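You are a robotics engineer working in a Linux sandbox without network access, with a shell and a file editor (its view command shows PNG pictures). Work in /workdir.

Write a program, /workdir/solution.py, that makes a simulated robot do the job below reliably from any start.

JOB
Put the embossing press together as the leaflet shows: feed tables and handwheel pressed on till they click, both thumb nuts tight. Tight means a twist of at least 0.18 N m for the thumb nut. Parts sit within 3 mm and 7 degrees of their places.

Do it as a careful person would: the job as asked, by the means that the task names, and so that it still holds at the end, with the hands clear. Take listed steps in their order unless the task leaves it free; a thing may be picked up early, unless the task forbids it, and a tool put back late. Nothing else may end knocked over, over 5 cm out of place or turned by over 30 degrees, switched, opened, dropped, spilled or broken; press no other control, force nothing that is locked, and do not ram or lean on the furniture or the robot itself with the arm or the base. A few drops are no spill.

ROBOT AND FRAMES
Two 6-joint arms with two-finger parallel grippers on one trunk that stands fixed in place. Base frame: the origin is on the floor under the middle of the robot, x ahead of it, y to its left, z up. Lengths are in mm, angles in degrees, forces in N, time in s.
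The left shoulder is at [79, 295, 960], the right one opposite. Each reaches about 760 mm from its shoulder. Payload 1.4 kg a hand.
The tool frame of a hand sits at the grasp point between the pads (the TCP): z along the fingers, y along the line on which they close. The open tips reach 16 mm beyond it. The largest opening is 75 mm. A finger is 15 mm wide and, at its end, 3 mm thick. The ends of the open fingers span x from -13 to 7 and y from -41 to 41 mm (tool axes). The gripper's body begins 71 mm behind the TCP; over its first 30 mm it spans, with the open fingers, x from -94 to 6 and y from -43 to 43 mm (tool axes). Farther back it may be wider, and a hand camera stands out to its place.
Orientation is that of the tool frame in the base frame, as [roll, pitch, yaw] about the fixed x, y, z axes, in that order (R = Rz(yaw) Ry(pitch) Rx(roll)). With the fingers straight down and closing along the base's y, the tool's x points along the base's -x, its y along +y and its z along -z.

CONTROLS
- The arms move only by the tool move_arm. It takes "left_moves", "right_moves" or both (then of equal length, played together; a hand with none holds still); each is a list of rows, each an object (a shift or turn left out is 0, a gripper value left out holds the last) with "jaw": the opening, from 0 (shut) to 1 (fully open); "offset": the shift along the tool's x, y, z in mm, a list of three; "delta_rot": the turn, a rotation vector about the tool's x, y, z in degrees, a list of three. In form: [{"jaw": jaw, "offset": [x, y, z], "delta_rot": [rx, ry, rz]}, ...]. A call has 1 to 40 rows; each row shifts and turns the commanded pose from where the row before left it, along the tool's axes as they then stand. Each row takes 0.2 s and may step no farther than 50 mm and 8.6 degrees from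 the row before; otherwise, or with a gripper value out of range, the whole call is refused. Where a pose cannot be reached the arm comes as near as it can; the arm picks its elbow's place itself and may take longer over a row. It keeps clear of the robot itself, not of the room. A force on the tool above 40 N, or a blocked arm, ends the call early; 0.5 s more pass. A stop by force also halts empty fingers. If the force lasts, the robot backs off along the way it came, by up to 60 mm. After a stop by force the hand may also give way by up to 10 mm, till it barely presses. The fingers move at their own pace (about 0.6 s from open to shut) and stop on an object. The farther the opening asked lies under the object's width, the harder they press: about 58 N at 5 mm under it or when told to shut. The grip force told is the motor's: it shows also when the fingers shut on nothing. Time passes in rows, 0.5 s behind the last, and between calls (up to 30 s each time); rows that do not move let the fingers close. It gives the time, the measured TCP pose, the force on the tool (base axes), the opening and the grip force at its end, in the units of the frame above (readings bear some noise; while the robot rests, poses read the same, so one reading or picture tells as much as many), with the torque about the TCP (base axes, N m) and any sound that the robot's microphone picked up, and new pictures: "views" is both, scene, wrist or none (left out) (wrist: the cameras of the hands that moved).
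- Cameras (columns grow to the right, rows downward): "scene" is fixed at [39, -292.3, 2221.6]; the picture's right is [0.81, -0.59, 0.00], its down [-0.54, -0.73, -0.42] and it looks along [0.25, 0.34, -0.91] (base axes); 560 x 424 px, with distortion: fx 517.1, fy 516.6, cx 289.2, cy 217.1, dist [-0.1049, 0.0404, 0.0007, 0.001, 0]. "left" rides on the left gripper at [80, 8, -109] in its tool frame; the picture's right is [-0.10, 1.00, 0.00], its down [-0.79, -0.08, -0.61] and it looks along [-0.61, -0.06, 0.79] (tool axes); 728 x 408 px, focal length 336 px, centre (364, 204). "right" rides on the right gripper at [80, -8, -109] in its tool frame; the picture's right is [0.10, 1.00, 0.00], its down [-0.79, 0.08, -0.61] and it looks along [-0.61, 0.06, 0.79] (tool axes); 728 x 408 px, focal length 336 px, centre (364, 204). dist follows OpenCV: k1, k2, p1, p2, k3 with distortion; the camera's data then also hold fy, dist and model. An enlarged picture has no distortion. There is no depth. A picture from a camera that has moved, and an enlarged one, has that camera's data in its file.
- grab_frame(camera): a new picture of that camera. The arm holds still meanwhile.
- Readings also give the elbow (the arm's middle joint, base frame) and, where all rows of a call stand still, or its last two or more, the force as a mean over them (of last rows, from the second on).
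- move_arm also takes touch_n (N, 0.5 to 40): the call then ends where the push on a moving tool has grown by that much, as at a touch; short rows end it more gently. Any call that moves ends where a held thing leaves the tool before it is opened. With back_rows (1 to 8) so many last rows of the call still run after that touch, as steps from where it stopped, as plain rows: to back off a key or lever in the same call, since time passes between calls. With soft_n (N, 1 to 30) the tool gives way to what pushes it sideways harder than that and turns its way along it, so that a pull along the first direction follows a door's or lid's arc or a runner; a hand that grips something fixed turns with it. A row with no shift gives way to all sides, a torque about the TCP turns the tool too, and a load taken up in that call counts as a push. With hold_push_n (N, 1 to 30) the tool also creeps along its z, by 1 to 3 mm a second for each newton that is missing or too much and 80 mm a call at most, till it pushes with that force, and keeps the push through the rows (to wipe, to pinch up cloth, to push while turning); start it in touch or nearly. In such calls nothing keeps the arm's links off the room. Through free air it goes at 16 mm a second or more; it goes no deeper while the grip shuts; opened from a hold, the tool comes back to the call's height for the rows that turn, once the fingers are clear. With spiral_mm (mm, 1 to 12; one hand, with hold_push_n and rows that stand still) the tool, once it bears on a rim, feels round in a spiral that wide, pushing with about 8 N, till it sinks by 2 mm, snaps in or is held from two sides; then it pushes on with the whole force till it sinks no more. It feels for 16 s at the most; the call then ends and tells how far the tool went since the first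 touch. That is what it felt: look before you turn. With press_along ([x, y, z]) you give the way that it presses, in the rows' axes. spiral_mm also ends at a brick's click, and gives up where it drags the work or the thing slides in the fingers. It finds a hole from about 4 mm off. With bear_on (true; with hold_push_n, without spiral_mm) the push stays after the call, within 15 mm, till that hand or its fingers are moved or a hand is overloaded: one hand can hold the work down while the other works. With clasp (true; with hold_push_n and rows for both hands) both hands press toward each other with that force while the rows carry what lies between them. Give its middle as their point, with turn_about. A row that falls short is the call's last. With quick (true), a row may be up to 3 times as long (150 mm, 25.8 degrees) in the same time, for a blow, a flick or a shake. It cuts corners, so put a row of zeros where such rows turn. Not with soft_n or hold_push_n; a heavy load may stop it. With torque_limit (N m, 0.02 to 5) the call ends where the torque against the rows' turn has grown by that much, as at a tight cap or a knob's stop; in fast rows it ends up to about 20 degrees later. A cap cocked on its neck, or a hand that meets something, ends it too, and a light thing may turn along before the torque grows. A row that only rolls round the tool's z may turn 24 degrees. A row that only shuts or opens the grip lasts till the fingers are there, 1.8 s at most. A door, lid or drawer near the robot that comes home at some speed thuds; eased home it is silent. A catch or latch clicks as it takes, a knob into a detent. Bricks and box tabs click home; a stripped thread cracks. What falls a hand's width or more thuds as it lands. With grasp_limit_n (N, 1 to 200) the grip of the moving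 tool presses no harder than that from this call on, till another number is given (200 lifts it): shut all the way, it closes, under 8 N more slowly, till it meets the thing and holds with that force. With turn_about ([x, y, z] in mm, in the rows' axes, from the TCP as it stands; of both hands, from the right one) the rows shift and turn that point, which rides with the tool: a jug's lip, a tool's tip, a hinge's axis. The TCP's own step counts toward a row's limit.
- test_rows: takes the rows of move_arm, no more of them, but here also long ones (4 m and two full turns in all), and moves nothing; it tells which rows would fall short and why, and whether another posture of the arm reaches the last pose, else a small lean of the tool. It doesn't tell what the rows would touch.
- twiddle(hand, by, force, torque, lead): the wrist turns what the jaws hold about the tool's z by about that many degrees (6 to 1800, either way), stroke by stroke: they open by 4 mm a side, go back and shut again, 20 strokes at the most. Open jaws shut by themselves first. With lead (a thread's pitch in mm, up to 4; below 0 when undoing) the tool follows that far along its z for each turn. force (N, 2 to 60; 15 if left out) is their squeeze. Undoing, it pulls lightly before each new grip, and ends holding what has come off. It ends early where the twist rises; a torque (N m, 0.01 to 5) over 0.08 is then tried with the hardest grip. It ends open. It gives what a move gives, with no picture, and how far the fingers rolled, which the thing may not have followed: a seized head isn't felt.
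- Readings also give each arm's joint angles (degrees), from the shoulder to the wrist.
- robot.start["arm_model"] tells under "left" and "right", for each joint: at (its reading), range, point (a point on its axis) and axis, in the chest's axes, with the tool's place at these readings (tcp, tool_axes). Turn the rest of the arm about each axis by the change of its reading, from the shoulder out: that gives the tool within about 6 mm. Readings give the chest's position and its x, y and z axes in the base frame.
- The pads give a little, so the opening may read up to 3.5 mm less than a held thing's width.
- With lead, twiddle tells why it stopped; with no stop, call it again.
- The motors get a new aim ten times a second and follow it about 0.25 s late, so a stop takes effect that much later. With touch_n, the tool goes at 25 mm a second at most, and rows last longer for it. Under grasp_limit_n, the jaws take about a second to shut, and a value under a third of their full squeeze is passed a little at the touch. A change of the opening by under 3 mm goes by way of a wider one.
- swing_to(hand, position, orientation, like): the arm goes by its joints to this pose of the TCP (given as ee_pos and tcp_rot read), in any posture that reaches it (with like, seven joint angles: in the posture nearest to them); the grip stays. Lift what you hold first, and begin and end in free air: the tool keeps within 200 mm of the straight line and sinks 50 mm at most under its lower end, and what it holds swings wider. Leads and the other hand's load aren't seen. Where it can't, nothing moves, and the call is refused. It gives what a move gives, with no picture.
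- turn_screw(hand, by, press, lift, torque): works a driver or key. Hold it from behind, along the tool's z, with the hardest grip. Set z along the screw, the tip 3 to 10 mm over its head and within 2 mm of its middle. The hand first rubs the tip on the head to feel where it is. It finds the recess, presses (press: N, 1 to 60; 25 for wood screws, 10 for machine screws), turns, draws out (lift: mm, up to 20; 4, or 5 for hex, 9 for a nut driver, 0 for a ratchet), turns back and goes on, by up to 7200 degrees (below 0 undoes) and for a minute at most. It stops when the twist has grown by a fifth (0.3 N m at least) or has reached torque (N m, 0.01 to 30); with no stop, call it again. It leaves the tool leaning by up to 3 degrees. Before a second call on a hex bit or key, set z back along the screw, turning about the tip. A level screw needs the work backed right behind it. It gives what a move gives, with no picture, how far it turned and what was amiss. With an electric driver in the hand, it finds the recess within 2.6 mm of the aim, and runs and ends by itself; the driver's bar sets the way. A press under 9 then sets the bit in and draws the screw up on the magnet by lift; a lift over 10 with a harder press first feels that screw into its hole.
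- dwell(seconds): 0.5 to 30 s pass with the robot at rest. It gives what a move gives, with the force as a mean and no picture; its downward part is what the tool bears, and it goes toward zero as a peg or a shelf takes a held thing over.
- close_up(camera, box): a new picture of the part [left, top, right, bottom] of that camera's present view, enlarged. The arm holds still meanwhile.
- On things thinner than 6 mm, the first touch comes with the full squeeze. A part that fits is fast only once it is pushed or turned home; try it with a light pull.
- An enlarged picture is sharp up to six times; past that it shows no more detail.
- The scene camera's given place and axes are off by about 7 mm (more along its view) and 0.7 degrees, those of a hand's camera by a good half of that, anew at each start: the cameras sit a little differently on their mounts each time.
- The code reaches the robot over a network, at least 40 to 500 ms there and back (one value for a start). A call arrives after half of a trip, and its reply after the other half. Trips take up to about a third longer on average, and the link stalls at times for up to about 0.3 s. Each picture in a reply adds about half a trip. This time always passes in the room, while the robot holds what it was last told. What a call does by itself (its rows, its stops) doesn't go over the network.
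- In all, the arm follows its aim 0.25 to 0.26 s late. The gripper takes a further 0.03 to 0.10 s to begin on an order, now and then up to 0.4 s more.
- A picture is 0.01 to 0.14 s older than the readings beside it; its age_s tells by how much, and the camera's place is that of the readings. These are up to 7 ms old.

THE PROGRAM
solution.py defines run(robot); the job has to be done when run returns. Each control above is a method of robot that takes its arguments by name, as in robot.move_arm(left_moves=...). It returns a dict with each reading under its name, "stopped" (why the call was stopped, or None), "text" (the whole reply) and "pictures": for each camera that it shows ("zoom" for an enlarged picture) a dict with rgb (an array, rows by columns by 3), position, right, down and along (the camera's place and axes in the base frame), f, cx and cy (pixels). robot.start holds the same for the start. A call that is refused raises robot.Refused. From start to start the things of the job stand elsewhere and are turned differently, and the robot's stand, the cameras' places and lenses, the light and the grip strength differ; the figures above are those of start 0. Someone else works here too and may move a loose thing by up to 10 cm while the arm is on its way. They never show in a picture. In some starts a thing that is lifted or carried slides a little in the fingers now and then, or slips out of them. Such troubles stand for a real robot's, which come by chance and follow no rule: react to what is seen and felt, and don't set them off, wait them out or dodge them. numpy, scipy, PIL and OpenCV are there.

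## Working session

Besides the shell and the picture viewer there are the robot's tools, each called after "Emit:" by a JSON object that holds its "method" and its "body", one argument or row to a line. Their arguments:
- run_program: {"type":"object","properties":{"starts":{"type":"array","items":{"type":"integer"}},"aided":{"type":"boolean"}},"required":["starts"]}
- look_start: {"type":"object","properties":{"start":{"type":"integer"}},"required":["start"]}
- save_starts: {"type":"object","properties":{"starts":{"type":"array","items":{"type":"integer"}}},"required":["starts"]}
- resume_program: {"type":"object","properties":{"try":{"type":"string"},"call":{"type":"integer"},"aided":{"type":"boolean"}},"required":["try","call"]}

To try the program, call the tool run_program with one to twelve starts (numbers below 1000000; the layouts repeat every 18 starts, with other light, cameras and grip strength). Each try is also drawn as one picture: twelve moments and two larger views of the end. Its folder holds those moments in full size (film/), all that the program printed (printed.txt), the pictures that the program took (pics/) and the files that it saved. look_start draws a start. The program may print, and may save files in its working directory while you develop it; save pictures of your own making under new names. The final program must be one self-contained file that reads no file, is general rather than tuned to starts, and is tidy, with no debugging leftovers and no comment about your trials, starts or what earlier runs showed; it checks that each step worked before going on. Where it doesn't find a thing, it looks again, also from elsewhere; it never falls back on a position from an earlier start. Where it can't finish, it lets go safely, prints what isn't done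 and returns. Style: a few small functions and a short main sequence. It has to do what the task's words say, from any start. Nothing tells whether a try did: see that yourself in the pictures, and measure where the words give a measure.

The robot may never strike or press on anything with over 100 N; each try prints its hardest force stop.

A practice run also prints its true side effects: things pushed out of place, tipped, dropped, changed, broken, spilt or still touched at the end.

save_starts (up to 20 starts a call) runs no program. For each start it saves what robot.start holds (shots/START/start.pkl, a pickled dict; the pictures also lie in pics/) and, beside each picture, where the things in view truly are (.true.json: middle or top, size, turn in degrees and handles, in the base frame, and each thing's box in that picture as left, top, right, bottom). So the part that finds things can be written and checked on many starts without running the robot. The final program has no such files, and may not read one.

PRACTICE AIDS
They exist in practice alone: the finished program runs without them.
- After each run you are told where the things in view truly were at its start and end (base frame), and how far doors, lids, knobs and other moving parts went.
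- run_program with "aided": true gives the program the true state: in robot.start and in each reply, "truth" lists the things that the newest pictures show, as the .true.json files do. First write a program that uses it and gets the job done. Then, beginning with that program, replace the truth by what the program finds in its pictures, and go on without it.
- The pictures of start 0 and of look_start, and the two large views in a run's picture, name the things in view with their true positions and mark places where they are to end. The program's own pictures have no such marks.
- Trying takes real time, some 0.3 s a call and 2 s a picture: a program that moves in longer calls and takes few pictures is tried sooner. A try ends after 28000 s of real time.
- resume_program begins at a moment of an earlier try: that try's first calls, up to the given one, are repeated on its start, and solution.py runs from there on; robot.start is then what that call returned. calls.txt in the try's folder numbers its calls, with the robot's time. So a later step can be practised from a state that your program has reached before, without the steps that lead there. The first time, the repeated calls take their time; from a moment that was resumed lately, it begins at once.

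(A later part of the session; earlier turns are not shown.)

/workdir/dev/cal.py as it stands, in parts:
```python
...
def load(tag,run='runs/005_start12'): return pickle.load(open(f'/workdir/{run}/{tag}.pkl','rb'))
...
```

```bash
cd /workdir; ls; ls src dev runs; cat dev/build.sh; wc -l src/*; cat src/10_geometry.py
```

```text
dev
pics
runs
shots
solution.py
src
start0
dev:
a.png
all_left0.png
all_left1.png
all_right0.png
all_right1.png
all_scene0.png
all_scene1.png
an1.npy
an1.py
an2.py
b.png
base.py
build.sh
cal.py
cal2.py
cal3.py
cal4.py
ex.py
frame.pkl
lib.py
m.py
ov.py
t.py
vis.py

runs:
002_start1
003_start5
004_start5
005_start12
006_start12
007_start12
008_start1
008_start12
009_start30

src:
10_geometry.py
20_vision.py
40_hand.py
#!/bin/bash
# dev/lib.py = library only; solution.py = library + given experiment (or the real main)
cd /workdir; cat src/[0-8]*.py > dev/lib.py; cat dev/lib.py ${1:-src/90_main.py} > solution.py
  185 src/10_geometry.py
   81 src/20_vision.py
   32 src/40_hand.py
  298 total
"""Puts the embossing press together.

Every part is a union of convex solids. The solids serve twice: their edges are
fitted to the hand cameras' pictures, and they keep planned hand poses clear.
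Poses are 4x4 matrices in the base frame, in mm; angles are in degrees.
"""
from dataclasses import dataclass
from functools import lru_cache
from itertools import product

import cv2
import numpy as np
from scipy.optimize import least_squares
from scipy.spatial import ConvexHull
from scipy.spatial.transform import Rotation


# ---------------------------------------------------------------- poses and solids

def pose(p=(0, 0, 0), R=np.eye(3)):
    T = np.eye(4)
    T[:3, :3], T[:3, 3] = R, p
    return T


def shift(x=0, y=0, z=0):
    return pose((x, y, z))


def spin(vector):
    """The rotation by a vector in radians, as a pose."""
    return pose(R=cv2.Rodrigues(np.asarray(vector, float))[0])


def turn(axis, degrees):
    return spin(np.eye(3)["xyz".index(axis)] * np.radians(degrees))


def inv(T):
    return pose(-T[:3, :3].T @ T[:3, 3], T[:3, :3].T)


def apply(T, points):
    return np.asarray(points, float) @ T[:3, :3].T + T[:3, 3]


def gap(A, B):
    """The shift and the turn (radians) that lead from pose B to pose A, in base axes."""
    return np.r_[A[:3, 3] - B[:3, 3], Rotation.from_matrix(A[:3, :3] @ B[:3, :3].T).as_rotvec()]


def nudge(T, step):
    return pose(T[:3, 3] + step[:3], spin(step[3:])[:3, :3] @ T[:3, :3])


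def moved(T, by):
    return pose(by) @ T


def unit(v):
    return v / (np.linalg.norm(v, axis=-1, keepdims=True) + 1e-12)


def angle(a, b):
    return np.degrees(np.arccos(np.clip(unit(a) @ unit(b), -1, 1)))


def box(x0, x1, y0, y1, z0, z1):
    return np.array(list(product((x0, x1), (y0, y1), (z0, z1))), float)


def ring(radius, z, x=0, y=0, sides=28):
    a = np.arange(sides) * 2 * np.pi / sides
    return np.c_[x + radius * np.cos(a), y + radius * np.sin(a), np.full(sides, float(z))]


def rod(radius, z0, z1, x=0, y=0, sides=28):
    return np.vstack([ring(radius, z, x, y, sides) for z in (z0, z1)])


def along_x(points):
    return points[:, [2, 0, 1]]


def prism(x0, x1, outline):
    return np.array([(x, y, z) for x in (x0, x1) for y, z in outline], float)


def paired(solids):
    return solids + [s * [-1, -1, 1] for s in solids]


class Shape:
    """Convex solids and lines drawn on them, with sample points along all their edges."""

    def __init__(self, solids, lines=(), spacing=1.5):
        self.solids, self.planes, edges = solids, [], []
        self.corners = np.vstack([*solids, *(points for points, _ in lines)])
        self.middle = (self.corners.min(0) + self.corners.max(0)) / 2
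        self.radius = np.linalg.norm(self.corners - self.middle, axis=1).max()
        for corners in solids:
            hull = ConvexHull(corners)
            normals = hull.equations[:, :3]
            self.planes.append(np.unique(hull.equations.round(5) + 0.0, axis=0))
            edges += [(*corners[np.delete(hull.simplices[f], k)], normals[f], normals[g])
                      for (f, k), g in np.ndenumerate(hull.neighbors)
                      if g > f and normals[f] @ normals[g] < 0.9999]
        edges += [(points[i - 1], points[i], normal, normal) for points, normal in lines
                  for i in range(len(points) == 2, len(points))]
        samples = [(a + (b - a) * (k + 0.5) / n, unit(b - a), left, right) for a, b, left, right in edges
                   for n in [max(1, round(np.linalg.norm(b - a) / spacing))] for k in range(n)]
        P, D, A, B = np.array(samples, float).transpose(1, 0, 2)
        cos = (A * B).sum(1, keepdims=True)
        over_a = self.depth(P + 0.05 * A - 0.15 * unit(B - cos * A)) > 0
        over_b = self.depth(P + 0.05 * B - 0.15 * unit(A - cos * B)) > 0
        beyond = self.depth(P + 0.1 * (A + B)) > 0
        real = ~(over_a | over_b | beyond) | ((over_a != over_b) & beyond)
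        self.points, self.runs, self.faces = P[real], D[real], (A[real], B[real])
        self.round = ((cos > 0.86) & (cos < 0.9999))[real, 0]

    def depth(self, points):
        """How deep the points lie inside; below zero outside."""
        inside = [-(points @ q[:, :3].T + q[:, 3]).max(-1) for q in self.planes]
        return np.max(inside + [np.full(points.shape[:-1], -1e3)], axis=0)

    def hides(self, eye, points, grown=-0.12):
        hidden = np.zeros(len(points), bool)
        for q in self.planes:
            rate = (points - eye) @ q[:, :3].T + 1e-12
            t = (grown - q[:, :3] @ eye - q[:, 3]) / rate
            hidden |= np.where(rate < 0, t, 0).max(1) < np.where(rate > 0, t, 1).min(1).clip(max=1)
        return hidden

    def edges_from(self, eye, outline_only=False):
        """The indices of the edge samples that show from a point."""
        a, b = (((eye - self.points) * normal).sum(1) > 0 for normal in self.faces)
        facing = np.flatnonzero(np.where(self.round | outline_only, a != b, a | b))
        return facing[~self.hides(eye, self.points[facing])]


# ---------------------------------------------------------------- the kit and the gripper
# The frame's origin is under the middle of its base; x runs along the rollers, z up.

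def frame_shape():
    half = [box(44.1, 56, -21.5, 21.5, 12, 25.2),
            np.vstack([rod(3, 77.2, 94, 50, 13.5, 16), ring(1.6, 96, 50, 13.5, 16)])]
    for s in (1, -1):
        half += [prism(44.1, 56, [(s * 5.5, 25.2), (s * 21.5, 25.2), (s * 21.5, 77.2), (s * 7.5, 77.2), (s * 5.5, 75.2)]),
                 prism(44.1, 56, [(s * 21.5, 12), (s * 30, 12), (s * 21.5, 34)]),
                 box(s * 29.7, s * 32.5, 13.6, 60.6, 12, 16.5),
                 box(-29.7, 29.7, 37.1 + s * 20.7, 37.1 + s * 23.5, 12, 16.5)]
    return Shape([box(-62, 62, -66, 66, 0.7, 12)] + paired(half), spacing=2)


ROLLER = [along_x(rod(13.95, -36.1, 36.1)), along_x(rod(8, -43, 43))]
SHAPES = {
    "frame": frame_shape(),
    "table": Shape([box(-29, 29, -20, 20, -15.2, 15.2)]),
    "steel": Shape(ROLLER + [along_x(rod(5, -62, 63)), along_x(rod(7.9, 63, 66)),
                             along_x(np.vstack([rod(4, 66, 76.4), ring(2.8, 77.9)]))]),
    "brass": Shape(ROLLER + [along_x(rod(5, -62, 62))]),
    "block": Shape([box(-7.1, 7.1, -4.95, 4.95, -9.5, 9.5)] + paired([box(7.1, 10.7, -10, 10, -5.85, 5.85)]), spacing=1),
    "bridge": Shape([box(-64, 64, -21.9, 21.9, 0, 7.9)] + paired([box(45.5, 54.5, -4.3, 4.3, -11.6, 0)]),
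                    [(ring(3.5, 7.9, 50 * s, 13.5 * s, 16), (0, 0, 1)) for s in (1, -1)]),
    "nut": Shape([rod(13.8, -6, 6), rod(7, -10, -6)],
                 [(ring(3.35, 6, sides=16), (0, 0, 1)), (ring(3.35, -10, sides=16), (0, 0, -1))], spacing=1),
    "wheel": Shape([along_x(rod(24, -8.8, 8.8))],
                   [(along_x(ring(4.3, -8.8)), (-1, 0, 0)), (along_x(ring(9, 8.8)), (1, 0, 0))]),
    "board": Shape([box(-110, 110, -285, 285, -6, 0)], spacing=5),
}

FINGER_LINES = [[(7, 1.95, 13), (7.4, 5.15, -6)], [(7.4, 5.9, -12), (7.4, 16, -36)],
                [(-15.7, 0.6, 9), (-37.6, 0.6, -25)], [(6, 0.6, 15), (6, 2.6, 15)]]
FINGER_SECTIONS = [(15, -4, 2.5), (-9, -26, 5.7), (-35, -62, 15.5), (-46, -94, 20.5), (-60, -94, 21)]  # z, back, thickness


def on_both_fingers(points, opening):
    return [(np.array(points, float) + [0, opening / 2, 0]) * [1, s, 1] for s in (1, -1)]


@lru_cache(None)
def gripper_shape(opening):
    sections = [list(product((7.3, back), (0, thick), (z,))) for z, back, thick in FINGER_SECTIONS]
    fingers = [s for a, b in zip(sections, sections[1:]) for s in on_both_fingers(a + b, opening)]
    return Shape(fingers + [box(-94, 0, -43, 43, -100, -54)], spacing=5)
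```

```bash
cd /workdir; cat src/20_vision.py; cat src/40_hand.py; cat dev/base.py
```

```text
# ---------------------------------------------------------------- fitting shapes to pictures

class View:
    """A hand camera's picture. `eye` is the camera's pose; `screens` are (shape, pose) that hide things."""

    def __init__(self, picture, eye, screens=()):
        self.rgb, self.f, self.eye, self.screens = picture["rgb"], picture["f"], eye, list(screens)
        self.centre = np.array([picture["cx"], picture["cy"]]) - 0.5
        self.size = np.array(self.rgb.shape[1::-1])
        self.image = np.log(cv2.GaussianBlur(self.rgb.astype(np.float32), (0, 0), 0.7) + 25)
        self.cache = {}

    def pixels(self, points):
        local = apply(inv(self.eye), points)
        return self.f * local[..., :2] / np.maximum(local[..., 2:], 1) + self.centre

    def ray(self, pixel):
        return unit(self.eye[:3, :3] @ np.r_[(pixel - self.centre) / self.f, 1])

    def shows(self, points, screens=()):
        u = self.pixels(points)
        free = (u > 3).all(1) & (u < self.size - 4).all(1)
        for shape, T in [*self.screens, *screens]:
            if free.any():
                free[free] = ~shape.hides(apply(inv(T), self.eye[:3, 3]), apply(inv(T), points[free]), 0.5)
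        return free

    def edges(self, shape, T, screens=(), outline_only=False):
        """The visible edge samples: their indices, pixels and normals in the picture."""
        k = shape.edges_from(apply(inv(T), self.eye[:3, 3]), outline_only)
        k = k[self.shows(apply(T, shape.points[k]), screens)]
        u = self.pixels(apply(T, shape.points[k]))
        run = unit(self.pixels(apply(T, shape.points[k] + 0.1 * shape.runs[k])) - u)
        return k, u, run[:, ::-1] * [-1, 1]

    def steps(self, u, normals, reach):
        """Where the colour steps along each normal, and by how much."""
        r = np.arange(-reach - 2, reach + 3)
        profile = 0
        for aside in (-1.5, 0, 1.5):
            grid = ((u + aside * normals[:, ::-1] * [1, -1])[:, None] + r[:, None] * normals[:, None]).astype(np.float32)
            profile = profile + cv2.remap(self.image, grid, None, cv2.INTER_LINEAR, borderMode=cv2.BORDER_REPLICATE) / 3
        slope = np.linalg.norm(profile[:, 2:] - profile[:, :-2], axis=2)
        a, b, c = slope[:, :-2], slope[:, 1:-1], slope[:, 2:]
        peak = (b > a) & (b >= c)
        return r[2:-2] + peak * 0.5 * (a - c) / np.minimum(a - 2 * b + c, -1e-9), peak * b


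@dataclass
class Fit:
    T: np.ndarray
    score: float = 0.0
    weight: np.ndarray = None


def fit(view, shape, T, doubt=(20, 20, 20, 10, 10, 10), axes=np.eye(3), screens=(), ranges=(6, 3.5, 2, 1.2),
        contrast=0.12, outline_only=False, expected=None):
    """Pull a shape's edges onto the picture's. `doubt` is the spread of the expected pose along and about `axes`."""
    expected = T if expected is None else expected
    both = np.kron(np.eye(2), axes)
    prior = both @ np.diag(12 / np.r_[doubt[:3], np.radians(doubt[3:])] ** 2) @ both.T
    R, eye = view.eye[:3, :3], view.eye[:3, 3]
    for spread in ranges:
        k, start, normals = view.edges(shape, T, screens, outline_only)
        if len(k) < 12:
            return Fit(T)
        at, strength = view.steps(start, normals, int(2.5 * spread) + 1)
        strength = strength ** 2 / (strength ** 2 + contrast ** 2)
        for _ in range(5):
            points = apply(T, shape.points[k])
            off = at - ((view.pixels(points) - start) * normals).sum(1)[:, None]
            pull = strength * np.exp(-0.5 * (off / spread) ** 2)
            best = np.arange(len(k)), pull.argmax(1)
            local = (points - eye) @ R
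            rate = (np.c_[normals, -(normals * local[:, :2]).sum(1) / local[:, 2]] * view.f / local[:, 2:]) @ R.T
            J = np.c_[rate, np.cross(points - T[:3, 3], rate)]
            weighted = J.T * pull[best] / spread ** 2
            T = nudge(T, np.linalg.solve(weighted @ J + prior, weighted @ off[best] + prior @ gap(expected, T)))
    return Fit(T, pull[best].mean(), weighted @ J)


# ---------------------------------------------------------------- the arms

UP = np.array([0, 0, 1.0])
DOWN = turn("y", 180)
LIMITS = np.array([(-140, 140), (-88, 118), (16, 175), (-88, 88), (-88, 88), (-118, 118)])


def tool_pose(q, shoulder):
    """Forward kinematics. Joints: swivel, shoulder, elbow, wrist pitch, wrist tilt, roll."""
    return (pose(shoulder) @ turn("z", q[0]) @ shift(20) @ turn("y", q[1]) @ shift(z=264) @ turn("y", q[2])
            @ shift(-60, 0, 245) @ turn("y", q[3]) @ shift(z=74) @ turn("x", q[4]) @ turn("z", q[5]) @ shift(44, 0, 166.7))


def joints(T, shoulder):
    """Inverse kinematics for one pose or an array of them."""
    x, z = T[..., :3, 0], T[..., :3, 2]
    wrist = T[..., :3, 3] - 44 * x - 166.7 * z - shoulder
    swivel = np.arctan2(wrist[..., 1], wrist[..., 0])
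    c, s = np.cos(swivel), np.sin(swivel)
    tilt = np.arcsin(np.clip(z[..., 0] * s - z[..., 1] * c, -1, 1))
    pitch = np.arctan2(z[..., 0] * c + z[..., 1] * s, z[..., 2]) % (2 * np.pi)
    out = np.hypot(wrist[..., 0], wrist[..., 1]) - 20 - 74 * np.sin(pitch)
    up = wrist[..., 2] - 74 * np.cos(pitch)
    forearm = np.hypot(60, 245)
    bend = np.arccos(np.clip((out ** 2 + up ** 2 - 264 ** 2 - forearm ** 2) / (2 * 264 * forearm), -1, 1))
    lift = np.arctan2(out, up) - np.arctan2(forearm * np.sin(bend), 264 + forearm * np.cos(bend))
    elbow = bend + np.arctan2(60, 245)
    ahead = np.stack([c * np.cos(pitch), s * np.cos(pitch), -np.sin(pitch)], -1)
    roll = np.arctan2((np.cross(ahead, x) * z).sum(-1), (ahead * x).sum(-1))
    return np.degrees(np.stack([swivel, lift, elbow, pitch - lift - elbow, tilt, roll], -1))
import time, os, pickle
import numpy as np, cv2
from scipy.spatial.transform import Rotation as Rot
def R_of(rpy): return Rot.from_euler('xyz', rpy, degrees=True).as_matrix()
def rpy_of(R): return Rot.from_matrix(R).as_euler('xyz', degrees=True)
def Rz(a): return Rot.from_euler('z', a, degrees=True).as_matrix()
def Ry(a): return Rot.from_euler('y', a, degrees=True).as_matrix()
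def Rx(a): return Rot.from_euler('x', a, degrees=True).as_matrix()
DOWN = np.diag([-1., 1., -1.])
class Arm:
    def __init__(s, robot, name):
        s.r, s.n = robot, name
        s.last = robot.start
        s.p = np.array(robot.start[name+'_ee_pos'], float); s.R = R_of(robot.start[name+'_tcp_rot'])
    def rows(s, p, R, jaw=None, step=45, astep=8):
        p = np.array(p, float)
        rv = Rot.from_matrix(s.R.T @ R).as_rotvec(degrees=True)
        n = max(1, int(np.ceil(max(np.linalg.norm(p-s.p)/step, np.linalg.norm(rv)/astep))))
        out = []
        d = (p-s.p)/n
        for i in range(n):
            row = {'offset': (s.R.T@d).tolist(), 'delta_rot': (rv/n).tolist()}
            if jaw is not None: row['jaw'] = jaw
            out.append(row)
            s.p = s.p + d; s.R = s.R @ Rot.from_rotvec(rv/n, degrees=True).as_matrix()
        return out
    def go(s, p, R, jaw=None, step=45, astep=8, **kw):
        rows = s.rows(p, R, jaw, step, astep)
        s.last = s.r.move_arm(**{s.n+'_moves': rows}, **kw)
        return s.last
    def pos(s): return np.array(s.last[s.n+'_ee_pos'])
    def rot(s): return R_of(s.last[s.n+'_tcp_rot'])
JOINTS=[0,1,3,4,5,6]
class Kin:
    def __init__(s, start, name):
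        m=start['arm_model'][name]
        s.at=np.array(m['at'])[JOINTS]; s.lim=np.array(m['range'])[JOINTS]
        s.pt=np.array(m['point'])[JOINTS]+np.array(start['chest position']); ax=np.array(m['axis'])[JOINTS]
        s.ax=ax/np.linalg.norm(ax,axis=1)[:,None]
        s.tcp=np.array(m['tcp'])+np.array(start['chest position'])
        s.R0=Rot.from_matrix(np.array(m['tool_axes']).T).as_matrix()
    def fk(s,q,jac=False):
        R=np.eye(3); t=np.zeros(3); A=[];P=[]
        for i in range(6):
            A.append(R@s.ax[i]); P.append(R@s.pt[i]+t)
            r=cv2.Rodrigues(s.ax[i]*np.radians(q[i]-s.at[i]))[0]
            t=t+R@(s.pt[i]-r@s.pt[i]); R=R@r
        p=R@s.tcp+t
        if jac:
            A=np.array(A);P=np.array(P)
            return p,R@s.R0,np.vstack([np.cross(A,p-P).T,A.T])
        return p,R@s.R0
    def ik(s,p,R,q=None):
        q=s.at.copy() if q is None else np.array(q,float)
        for it in range(60):
            pp,RR,J=s.fk(q,True)
            e=np.r_[p-pp,150*cv2.Rodrigues(R@RR.T)[0].ravel()]; J[3:]*=150
            if np.abs(e).max()<0.05: break
            d=np.degrees(np.linalg.solve(J.T@J+25*np.eye(6),J.T@e)); d*=min(1,20/np.abs(d).max())
            q=q+d
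        margin=np.minimum(q-s.lim[:,0],s.lim[:,1]-q).min()
        return q,(margin if np.abs(e).max()<0.5 else -99)
def cam_in_tool(name):
    s = 1 if name=='left' else -1
    right=np.array([-0.10*s,1,0]); along=np.array([-0.61,-0.06*s,0.79])
    return np.array([80,8*s,-109.]), along/np.linalg.norm(along)
def proj(pic,P):
    d=np.atleast_2d(P)-pic['position']
    z=d@pic['along']
    return np.c_[pic['cx']+pic['f']*(d@pic['right'])/z, pic['cy']+pic['f']*(d@pic['down'])/z]
def keep(name,obj):
    pickle.dump(obj,open(name+'.pkl','wb'))
```

```bash
cd /workdir; cat dev/vis.py | sed -n 1,400p; cat dev/m.py; cat dev/cal.py
```

```text
import numpy as np, cv2
from scipy.spatial import ConvexHull
def rodr(v): return cv2.Rodrigues(np.asarray(v,float))[0]
def pose(p=(0,0,0),R=None):
    T=np.eye(4); T[:3,3]=p
    if R is not None: T[:3,:3]=R
    return T
def rot(axis,deg): return pose(R=rodr(np.eye(3)['xyz'.index(axis)]*np.radians(deg)))
def inv(T): return pose(-T[:3,:3].T@T[:3,3],T[:3,:3].T)
def apply(T,P): return np.asarray(P,float)@T[:3,:3].T+T[:3,3]
def box(x0,x1,y0,y1,z0,z1): return np.array([(x,y,z) for x in(x0,x1) for y in(y0,y1) for z in(z0,z1)],float)
def ring(r,z,x=0,y=0,n=32):
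    a=np.arange(n)*2*np.pi/n
    return np.c_[x+r*np.cos(a),y+r*np.sin(a),np.full(n,float(z))]
def rod(r,z0,z1,x=0,y=0,n=32): return np.vstack([ring(r,z0,x,y,n),ring(r,z1,x,y,n)])
def slab(x0,x1,yz): return np.array([(x,y,z) for x in(x0,x1) for y,z in yz],float)
def paired(S): return S+[v*[-1,-1,1] for v in S]
class Shape:
    def __init__(s,solids,marks=(),step=1.5):
        s.planes=[]; E=[]; off=0
        for V in solids:
            h=ConvexHull(V); eq=h.equations
            s.planes.append(np.unique(eq.round(5)+0.0,axis=0))
            for f,tri in enumerate(h.simplices):
                for k,g in enumerate(h.neighbors[f]):
                    if g>f and eq[f,:3]@eq[g,:3]<0.9999:
                        i,j=np.delete(tri,k); E.append((off+i,off+j,eq[f,:3],eq[g,:3],False))
            off+=len(V)
        for V,n in marks:
            for i in range(len(V) if len(V)>2 else 1): E.append((off+i,off+(i+1)%len(V),np.array(n,float),np.array(n,float),True))
            off+=len(V)
        s.V=np.vstack(list(solids)+[m[0] for m in marks])
        rows=[]
        for i,j,a,b,m in E:
            n=max(1,round(np.linalg.norm(s.V[i]-s.V[j])/step))
            rows+=[(i,j,(k+.5)/n,*a,*b,m) for k in range(n)]
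        r=np.array(rows); I,J,t=r[:,0].astype(int),r[:,1].astype(int),r[:,2:3]; A,B,mark=r[:,3:6],r[:,6:9],r[:,9]>0
        P=s.V[I]*(1-t)+s.V[J]*t; D=s.V[J]-s.V[I]; D/=np.linalg.norm(D,axis=1)[:,None]
        c=(A*B).sum(1)[:,None]
        ta=(B-c*A); tb=(A-c*B); ta/=np.linalg.norm(ta,axis=1)[:,None]+1e-9; tb/=np.linalg.norm(tb,axis=1)[:,None]+1e-9
        overA=s.depth(P+.05*A-.15*ta)>0; overB=s.depth(P+.05*B-.15*tb)>0; out=s.depth(P+.1*(A+B))>0
        keep=mark|~(overA|overB|out)|((overA!=overB)&out)
        s.I,s.J,s.t,s.P,s.D,s.A,s.B=I[keep],J[keep],t[keep],P[keep],D[keep],A[keep],B[keep]
        s.smooth=((c[:,0]>.86)&~mark)[keep]
    def depth(s,P):
        return np.max([-(P@q[:,:3].T+q[:,3]).max(1) for q in s.planes],axis=0)
    def hides(s,C,P,grow=-.12):
        hid=np.zeros(len(P),bool)
        for q in s.planes:
            a=q[:,:3]@C+q[:,3]-grow; b=(P-C)@q[:,:3].T+1e-12; t=-a/b
            hid|=np.where(b<0,t,0).max(1)<np.where(b>0,t,1).min(1).clip(max=1)
        return hid
    def seen(s,C):
        fa,fb=((C-s.P)*s.A).sum(1)>0,((C-s.P)*s.B).sum(1)>0
        k=np.flatnonzero(np.where(s.smooth,fa!=fb,fa|fb))
        return k[~s.hides(C,s.P[k])]
class View:
    def __init__(s,pic,T=None):
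        s.rgb=pic['rgb']; s.f=pic['f']; s.c=np.array([pic['cx'],pic['cy']])-.5
        R=np.c_[pic['right'],pic['down'],pic['along']]; u,_,vt=np.linalg.svd(R)
        s.T=pose(pic['position'],u@vt) if T is None else T
        s.img=np.log(cv2.GaussianBlur(s.rgb.astype(np.float32),(0,0),.7)+25)
    def px(s,Pc): return s.f*Pc[...,:2]/Pc[...,2:]+s.c
    def project(s,shape,T,k):
        Pc=apply(T,shape.P[k]); u=s.px(Pc); d=s.px(Pc+shape.D[k]@T[:3,:3].T*.1)-u
        d/=np.linalg.norm(d,axis=1)[:,None]+1e-9
        return Pc,u,np.c_[-d[:,1],d[:,0]]
    def visible(s,shape,T,others=()):
        k=shape.seen(inv(T)[:3,3]); Pc=apply(T,shape.P[k]); u=s.px(Pc)
        ok=(Pc[:,2]>20)&(u>3).all(1)&(u<np.array(s.rgb.shape[1::-1])-4).all(1)
        for sh,To,grow in others:
            Ti=inv(To); ok&=~sh.hides(Ti[:3,3],apply(Ti,Pc),grow)
        return k[ok]
    def steps(s,u,n,reach):
        r=np.arange(-reach-2,reach+3); t=np.c_[n[:,1],-n[:,0]]
        prof=0
        for o in(-1.5,0,1.5):
            g=((u+o*t)[:,None]+r[None,:,None]*n[:,None]).astype(np.float32)
            prof=prof+cv2.remap(s.img,g[...,0],g[...,1],cv2.INTER_LINEAR,borderMode=cv2.BORDER_REPLICATE)/3
        g=np.linalg.norm(prof[:,2:]-prof[:,:-2],axis=2)
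        a,b,c=g[:,:-2],g[:,1:-1],g[:,2:]
        peak=(b>a)&(b>=c)
        return r[2:-2]+np.where(peak,.5*(a-c)/np.minimum(a-2*b+c,-1e-9),0), np.where(peak,b,0)
def pick(at,strength,now,sigma):
    w=strength**2/(strength**2+.12**2)*np.exp(-.5*((at-now[:,None])/sigma)**2)
    j=w.argmax(1); i=np.arange(len(j))
    return at[i,j]-now,w[i,j]
def jac(f,Pc,n,centre):
    g=np.c_[n,-(n*Pc[:,:2]).sum(1)/Pc[:,2]]*f/Pc[:,2:]
    return np.c_[g,np.cross(Pc-centre,g)]
def nudge(T,d):
    return pose(T[:3,3]+d[:3],rodr(d[3:])@T[:3,:3])
def fit(v,shape,T,others=(),sigmas=(8,4,2,1.2),prior=(30,.2)):
    T0=T
    W=np.diag([1/prior[0]**2]*3+[1/prior[1]**2]*3)*20
    for sg in sigmas:
        k=v.visible(shape,T,others)
        if len(k)<10: return T,0
        _,u0,n=v.project(shape,T,k); at,st=v.steps(u0,n,int(2.5*sg)+1)
        for it in range(6):
            Pc=apply(T,shape.P[k]); r,w=pick(at,st,((v.px(Pc)-u0)*n).sum(1),sg)
            J=jac(v.f,Pc,n,T[:3,3]); w2=w/sg**2
            e=np.r_[T0[:3,3]-T[:3,3],cv2.Rodrigues(T0[:3,:3]@T[:3,:3].T)[0].ravel()]
            T=nudge(T,np.linalg.solve(J.T@(J*w2[:,None])+W,J.T@(w2*r)+W@e))
    return T,w.mean()
def slide(v,shape,T,reach,others=(),bins=8):
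    """best image shift of the projected edges"""
    if not hasattr(v,'maps'):
        gx,gy=cv2.Sobel(v.img,-1,1,0)/4,cv2.Sobel(v.img,-1,0,1)/4; v.maps=[]
        for b in range(bins):
            a=b*np.pi/bins
            along=np.linalg.norm(gx*np.cos(a)+gy*np.sin(a),axis=2); across=np.linalg.norm(gy*np.cos(a)-gx*np.sin(a),axis=2)
            m=np.maximum(along-1.5*across,0); m=m*m/(m*m+.15**2)
            v.maps.append(np.pad(cv2.GaussianBlur(cv2.dilate(m.astype(np.float32),np.ones((3,3))),(0,0),1.5),200))
    k=v.visible(shape,T,others); k=k[::max(1,len(k)//400)]
    _,u,n=v.project(shape,T,k); b=np.round(np.arctan2(n[:,1],n[:,0])/np.pi*bins).astype(int)%bins
    S=np.zeros((2*reach+1,)*2,np.float32)
    for (x,y),i in zip(u.round().astype(int)+200,b): S+=v.maps[i][y-reach:y+reach+1,x-reach:x+reach+1]
    y,x=np.unravel_index(S.argmax(),S.shape)
    a=T[:3,3]/np.linalg.norm(T[:3,3]); c=np.r_[(v.px(T[:3,3])+[x-reach,y-reach]-v.c)/v.f,1]; c/=np.linalg.norm(c)
    return pose(R=rodr(np.cross(a,c)))@T,S.max()/max(len(k),1)
def draw(v,items,name=None,sc=1):
    im=cv2.resize(v.rgb[:,:,::-1],None,fx=sc,fy=sc,interpolation=cv2.INTER_CUBIC)
    for it in items:
        shape,T=it[:2]; k=v.visible(shape,T,it[2] if len(it)>2 else ())
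        for u in (v.px(apply(T,shape.P[k]))+.5)*sc-.5: cv2.circle(im,(int(round(u[0]*8)),int(round(u[1]*8))),5,(0,0,255),-1,cv2.LINE_AA,3)
    if name: cv2.imwrite(name,im)
    return im
#!/usr/bin/env python3
"""montage: m.py out cols scale [rot] files..."""
import sys,cv2,numpy as np,os
out,cols,sc=sys.argv[1],int(sys.argv[2]),float(sys.argv[3]); fs=sys.argv[4:]
rot=fs[0]=='rot'
if rot: fs=fs[1:]
ims=[]
for f in fs:
    crop=None
    if '@' in f: f,c=f.split('@'); crop=[int(x) for x in c.split(',')]
    im=cv2.imread(f)
    if crop: im=im[crop[1]:crop[3],crop[0]:crop[2]]
    if rot: im=im[::-1,::-1].copy()
    im=cv2.resize(im,None,fx=sc,fy=sc,interpolation=cv2.INTER_CUBIC if sc>1 else cv2.INTER_AREA)
    cv2.putText(im,os.path.basename(f)[:-4],(3,14),0,0.5,(0,0,255),1); ims.append(im)
H=max(i.shape[0] for i in ims);W=max(i.shape[1] for i in ims)
M=np.zeros((H*((len(ims)+cols-1)//cols),W*cols,3),np.uint8)
for k,i in enumerate(ims): M[k//cols*H:k//cols*H+i.shape[0],k%cols*W:k%cols*W+i.shape[1]]=i
cv2.imwrite(out,M)
import sys,pickle; sys.path.insert(0,'/workdir/dev')
from vis import *
np.set_printoptions(precision=2,suppress=True,linewidth=160)
def calibrate(build,par,free,views,poses,sigmas=(4,3,2,1.5,1.2,1,1),others=None,pp=1e-4,priors=None):
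    for sg in sigmas:
        sh=Shape(*build(par))
        def verts(p):
            b=build(p); return np.vstack(list(b[0])+[m[0] for m in b[1]])
        dV=[(verts({**par,n:par[n]+1e-3})-sh.V)/1e-3 for n in free]
        m=len(free); N=m+6*len(views); H=np.eye(N)*pp; g=np.zeros(N); H[:m,:m]+=np.eye(m)*.05; sc=[]
        for i,v in enumerate(views):
            T=poses[i]; k=v.visible(sh,T,others[i] if others else ()); Pc,u,n=v.project(sh,T,k); at,st=v.steps(u,n,int(2.5*sg)+1)
            r,w=pick(at,st,np.zeros(len(k)),sg); Jp=jac(v.f,Pc,n,T[:3,3]); J=np.zeros((len(k),N)); J[:,m+6*i:m+6*i+6]=Jp
            for a,d in enumerate(dV): J[:,a]=(Jp[:,:3]*((d[sh.I[k]]*(1-sh.t[k])+d[sh.J[k]]*sh.t[k])@T[:3,:3].T)).sum(1)
            H+=J.T@(J*w[:,None]); g+=J.T@(w*r); sc.append(w.mean())
        for i,(T0,a,b) in (priors or {}).items():
            Wt=np.diag([1/a**2]*3+[1/b**2]*3)*10; j=slice(m+6*i,m+6*i+6); T=poses[i]
            H[j,j]+=Wt; g[j]+=Wt@np.r_[T0[:3,3]-T[:3,3],cv2.Rodrigues(T0[:3,:3]@T[:3,:3].T)[0].ravel()]
        d=np.linalg.solve(H,g)
        for a,n in enumerate(free): par[n]+=d[a]
        for i in range(len(views)): poses[i]=nudge(poses[i],d[m+6*i:m+6*i+6])
    print({n:round(float(par[n]),2) for n in par},np.array(sc))
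    return Shape(*build(par))
def load(tag,run='runs/005_start12'): return pickle.load(open(f'/workdir/{run}/{tag}.pkl','rb'))
def coarse(v,sh,T,reach=90,rolls=(-6,-3,0,3,6),others=()):
    c=[]
    for a in rolls:
        T1,s=slide(v,sh,pose(R=rodr(T[:3,3]/np.linalg.norm(T[:3,3])*np.radians(a)))@T,reach,others)
        c.append(fit(v,sh,T1,others,sigmas=(6,4,2.5,1.5)))
    return max(c,key=lambda x:x[1])
def sheet(ims,name,cols=2):
    ims=[i[::-1,::-1] for i in ims]
    while len(ims)%cols: ims.append(ims[0]*0)
    cv2.imwrite(name,np.vstack([np.hstack(ims[i:i+cols]) for i in range(0,len(ims),cols)]))
def frame(p):
    g=type('G',(),p)
    S=[box(g.x0,g.x1,-g.y1,g.y1,g.h,g.slot)]
    for s in(1,-1):
        S+=[slab(g.x0,g.x1,[(s*g.y0,g.slot),(s*g.y1,g.slot),(s*g.y1,g.top),(s*(g.y0+g.ch),g.top),(s*g.y0,g.top-g.ch)]),
            slab(g.x0,g.x1,[(s*g.y1,g.h),(s*g.y2,g.h),(s*g.y1,g.z2)]),
            box(s*g.px,s*(g.px+g.rw),g.pc-g.py-g.rw,g.pc+g.py+g.rw,g.h,g.rh),
            box(-g.px,g.px,g.pc+s*g.py,g.pc+s*(g.py+g.rw),g.h,g.rh)]
    S.append(np.vstack([rod(g.sr,g.top,g.st-2,g.sx,g.sy,16),ring(g.sr-1.5,g.st,g.sx,g.sy,16)]))
    return [box(-g.bx,g.bx,-g.by,g.by,0,g.h)]+paired(S),[]
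if __name__=='__main__':
    par=dict(bx=62,by=66,h=12,x0=44,x1=56,y0=5.5,y1=21,y2=29,z2=36,slot=22,top=78,ch=2,px=29.5,py=20.5,pc=37,rw=3,rh=16,sr=3,st=97,sx=50,sy=14)
    tags=[f'frame{i}' for i in range(6)]+[f'frameR{i}' for i in range(3)]
    views=[View(load(t)['z']) for t in tags]; sh=Shape(*frame(par))
    W=pose([380,0,766])@rot('z',-90)
    poses=[coarse(v,sh,inv(v.T)@W)[0] for v in views]
    for rep in range(3): sh=calibrate(frame,par,[n for n in par if n not in('by',)],views,poses,sigmas=(4,4,3,3,2,2,1.5,1.2,1,1))
    for v,T in zip(views,poses):
        C=W@inv(T); print(C[:3,3]-v.T[:3,3],np.degrees(cv2.Rodrigues(C[:3,:3]@v.T[:3,:3].T)[0].ravel()))
    pickle.dump((par,poses),open('dev/frame.pkl','wb'))
    sheet([draw(v,[(sh,T)]) for v,T in list(zip(views,poses))[1:5]],'dev/a.png')
```

```bash
cd /workdir; python3 dev/m.py dev/a.png 3 0.8 start0/pics/000_scene.png start0/pics/000_left.png start0/pics/000_right.png; ls runs/005_start12 runs/006_start12 | head -80; python3 -c "
import json
d=json.load(open('shots/12/pics/000_scene.true.json')) if __import__('os').path.exists('shots/12/pics/000_scene.true.json') else None
print(json.dumps(d)[:2500])"; ls shots/12 shots/12/pics
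```

```text
runs/005_start12:
block0.pkl
block1.pkl
block2.pkl
block3.pkl
brass0.pkl
brass1.pkl
bridge0.pkl
bridge1.pkl
bridge2.pkl
calls.txt
film
film.png
frame0.pkl
frame1.pkl
frame2.pkl
frame3.pkl
frame4.pkl
frame5.pkl
frameR0.pkl
frameR1.pkl
frameR2.pkl
nut0.pkl
nut1.pkl
pics
printed.txt
solution.py
steel0.pkl
steel1.pkl
steel2.pkl
table0.pkl
table1.pkl
v
wheel0.pkl
wheel1.pkl
wheel2.pkl

runs/006_start12:
calls.txt
film
film.png
grip0.pkl
grip1.pkl
grip2.pkl
grip3.pkl
grip4.pkl
grip5.pkl
grip6.pkl
jaw_left_0.5.pkl
jaw_left_0.pkl
jaw_left_1.pkl
jaw_right_0.5.pkl
jaw_right_0.pkl
jaw_right_1.pkl
pics
printed.txt
rim0.pkl
rim1.pkl
solution.py
up0.pkl
v
{"time_s": 0.0, "things": [{"name": "press frame", "centre": [380.0, 0.0, 814.0], "size": [124.0, 132.0, 97.0], "yaw": -90.0, "tilt": 0, "foot_top_z": [766.0, 863.0], "box": [343, 187, 410, 247]}, {"name": "steel roller", "centre": [351.0, 182.0, 780.0], "size": [28.0, 28.0, 140.0], "yaw": 180.0, "tilt": 90, "foot_top_z": [766.0, 794.0], "box": [282, 235, 339, 252]}, {"name": "brass roller", "centre": [416.0, 190.0, 780.0], "size": [28.0, 28.0, 124.0], "yaw": 180.0, "tilt": 90, "foot_top_z": [766.0, 794.0], "box": [275, 221, 294, 235]}, {"name": "bearing block", "centre": [224.0, -40.0, 770.0], "size": [21.0, 20.0, 19.0], "yaw": -100.0, "tilt": 13, "foot_top_z": [759.0, 782.0]}, {"name": "bearing block", "centre": [398.0, -98.0, 775.0], "size": [21.0, 20.0, 19.0], "yaw": -174.0, "tilt": 0, "foot_top_z": [766.0, 785.0], "box": [403, 205, 413, 215]}, {"name": "bridge bar", "centre": [420.0, -195.0, 778.0], "size": [128.0, 44.0, 20.0], "yaw": -90.0, "tilt": 0, "foot_top_z": [768.0, 788.0], "box": [411, 185, 461, 206]}, {"name": "feed table", "centre": [222.0, 217.0, 780.0], "size": [58.0, 40.0, 31.0], "yaw": -177.0, "tilt":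 9, "foot_top_z": [760.0, 800.0]}, {"name": "thumb nut", "centre": [286.0, -198.0, 774.0], "size": [28.0, 27.0, 16.0], "yaw": 142.0, "tilt": 0, "foot_top_z": [766.0, 782.0], "box": [457, 225, 470, 236]}, {"name": "feed table", "centre": [262.0, 38.0, 781.0], "size": [58.0, 40.0, 31.0], "yaw": 121.0, "tilt": 0, "foot_top_z": [766.0, 797.0], "box": [367, 241, 397, 270]}, {"name": "thumb nut", "centre": [226.0, -174.0, 770.0], "size": [28.0, 27.0, 16.0], "yaw": 59.0, "tilt": 31, "foot_top_z": [754.0, 787.0], "box": [462, 244, 473, 250]}, {"name": "handwheel", "centre": [341.0, -245.0, 790.0], "size": [48.0, 48.0, 18.0], "yaw": 180.0, "tilt": 90, "foot_top_z": [765.0, 815.0], "box": [461, 199, 477, 218]}, {"name": "grey kit board", "centre": [345.0, 0.0, 765.0], "size": [570.0, 220.0, 11.0], "yaw": -90.0, "tilt": 0, "foot_top_z": [760.0, 771.0], "box": [259, 187, 503, 287]}, {"name": "rest block", "centre": [420.0, -195.0, 773.0], "size": [64.0, 36.0, 14.0], "yaw": -90.0, "tilt": 0, "foot_top_z": [766.0, 780.0], "box": [427, 200, 450, 207]}, {"name": "cutting plate", "centre": [545.0, 181.0, 761.0], "size": [76.0, 152.0, 3.0], "yaw": -85.0, "tilt": 0, "foot_top_z": [760.0, 763.0], "box": [266, 180, 294, 221]}, {"name": "tag die", "centre": [512.0, -149.0, 764.0], "size": [33.0, 49.0, 1.0], "yaw": -98.0, "tilt": 0, "foot_top_z": [764.0, 765.0], 
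shots/12:
pics
start.pkl

shots/12/pics:
000_left.json
000_left.png
000_left.true.json
000_right.json
000_right.png
000_right.true.json
000_scene.json
000_scene.png
000_scene.true.json
```

View /workdir/dev/a.png

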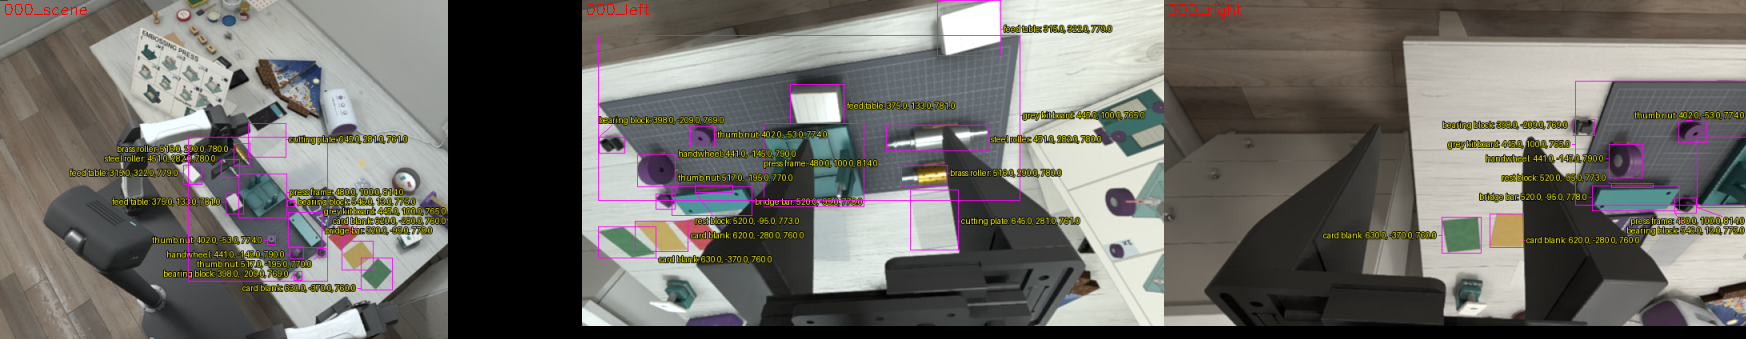

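```bash
cd /workdir; cat > dev/truth.py <<'E'
import json,glob
NAMES={'press frame':'frame','steel roller':'steel','brass roller':'brass','bearing block':'block','bridge bar':'bridge','feed table':'table','thumb nut':'nut','handwheel':'wheel','grey kit board':'board'}
def things(s):
    out=[]
    for f in glob.glob(f'/workdir/shots/{s%18}/pics/*.true.json'):
        for t in json.load(open(f))['things']:
            if not any(o['name']==t['name'] and o['centre']==t['centre'] for o in out): out.append(t)
    return out
if __name__=='__main__':
    for s in range(18):
        T=things(s); r=f'{s:2d} '
        for n in ['board','frame','table','block','nut','bridge']:
            r+=n[:3]+' '+' '.join('(%d,%d'%tuple(t['centre'][:2])+('' if n=='board' else ' y%d'%t['yaw']+(' t%d'%t['tilt'] if t['tilt'] else ''))+')' for t in T if NAMES.get(t['name'])==n)+' '
        print(r)
E
python3 dev/truth.py
```

```text
 0 boa (445,100) fra (480,100 y-90) tab (315,322 y96 t10) (375,133 y-96) blo (398,-209 y89) (546,13 y162) nut (402,-53 y-73) (517,-195 y-1 t30) bri (520,-95 y-90) 
 1 boa (395,50) fra (501,65 y87 t2) tab (290,262 y4) (313,132 y111) blo (306,199 y133) (398,-296 y-171) nut (255,-175 y-112) (325,67 y-22) bri (470,-145 y-90) 
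 2 boa  fra (590,-46 y-112) tab (469,210 y-162) (419,-148 y101 t9) blo (456,-292 y-98) (465,-356 y-97 t90) nut (598,-177 y55) (415,53 y-160) bri (589,-368 y157) 
 3 boa  fra (573,-43 y3 t2) tab (408,102 y43) (395,-69 y174) blo (405,-380 y170) (552,-349 y-113 t30) nut (369,-318 y-130) (601,-150 y162) bri (570,-245 y-90) 
 4 boa (395,-50) fra (445,-24 y-177) tab (295,158 y92) (273,-75 y-51 t8) blo (262,-205 y-72) (306,-392 y157) nut (401,-414 y-96) (266,-269 y-98) bri (470,-245 y-90) 
 5 boa (395,50) fra (407,69 y80) tab (298,307 y-39) (275,156 y-163 t9) blo (269,-161 y-74) (412,-37 y-171) nut (262,-37 y-3) (350,-86 y19) bri (470,-145 y-90) 
 6 boa (395,50) fra (465,30 y51) tab (295,212 y-74) (275,-80 y-92 t13) blo (325,103 y132) (255,-1 y-173) nut (392,-304 y84) (324,-190 y113) bri (470,-145 y-90) 
 7 boa (445,100) fra (562,147 y-95 t3) tab (324,123 y34 t8) (345,246 y-129) blo (392,102 y63) (541,-194 y14 t17) nut (326,-163 y162 t8) (451,176 y86) bri (520,-95 y-90) 
 8 boa (395,50) fra (449,24 y-18) tab (294,320 y3) (274,75 y26 t8) blo (259,-26 y88) (272,-148 y67 t30) nut (345,-104 y109) (317,-234 y58) bri (435,-291 y-161) 
 9 boa (445,-100) fra (530,-112 y-177 t2) tab (377,135 y-93) (417,-148 y-119) blo (320,-345 y62) (383,-221 y89) nut (340,-238 y74) (329,-87 y-119 t40) bri (520,-295 y-90) 
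10 boa (445,100) fra (514,89 y47) tab (357,343 y-57) (318,224 y-99 t9) blo (307,150 y62) (311,56 y165) nut (389,-192 y68 t36) (490,-241 y-78) bri (520,-95 y-90) 
11 boa (445,50) fra (389,58 y-90) tab (377,285 y-93) (324,186 y43 t8) blo (542,135 y3) (343,-177 y61) nut (387,-103 y-32) (519,61 y18) bri (402,-321 y146) 
12 boa (345,0) fra (380,0 y-90) tab (222,217 y-177 t9) (262,38 y121) blo (224,-40 y-100 t13) (398,-98 y-174) nut (286,-198 y142) (226,-174 y59 t31) bri (420,-195 y-90) 
13 boa (445,0) fra (519,-1 y-69) tab (374,-81 y-100) (385,110 y-51) blo (306,51 y-28) (359,-22 y107) nut (417,-188 y12) (328,-247 y43 t32) bri (520,-195 y-90) 
14 boa (345,-50) fra (437,-38 y166 t2) tab (277,185 y-93) (238,-6 y94) blo (463,-160 y-8 t36) (286,-11 y13) nut (448,-319 y-51) (238,-124 y-107) bri (237,-335 y100) 
15 boa (445,-100) fra (528,-113 y175 t2) tab (327,113 y-175 t10) (353,-60 y141) blo (399,-396 y65 t40) (358,-158 y-71) nut (328,-280 y-138 t32) (373,-339 y-96) bri (520,-295 y-90) 
16 boa (545,50) fra (505,60 y-52) tab (418,291 y83 t9) (413,206 y-89) blo (454,-179 y173) (619,-38 y6) nut (510,-84 y-32) (564,-327 y-149) bri (620,-145 y-90) 
17 boa (395,-50) fra (430,-50 y-90) tab (311,170 y147) (303,19 y141) blo (494,-351 y-179 t30) (488,43 y-104) nut (276,-210 y-131 t7) (305,-369 y-156) bri (419,-414 y92) 
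```

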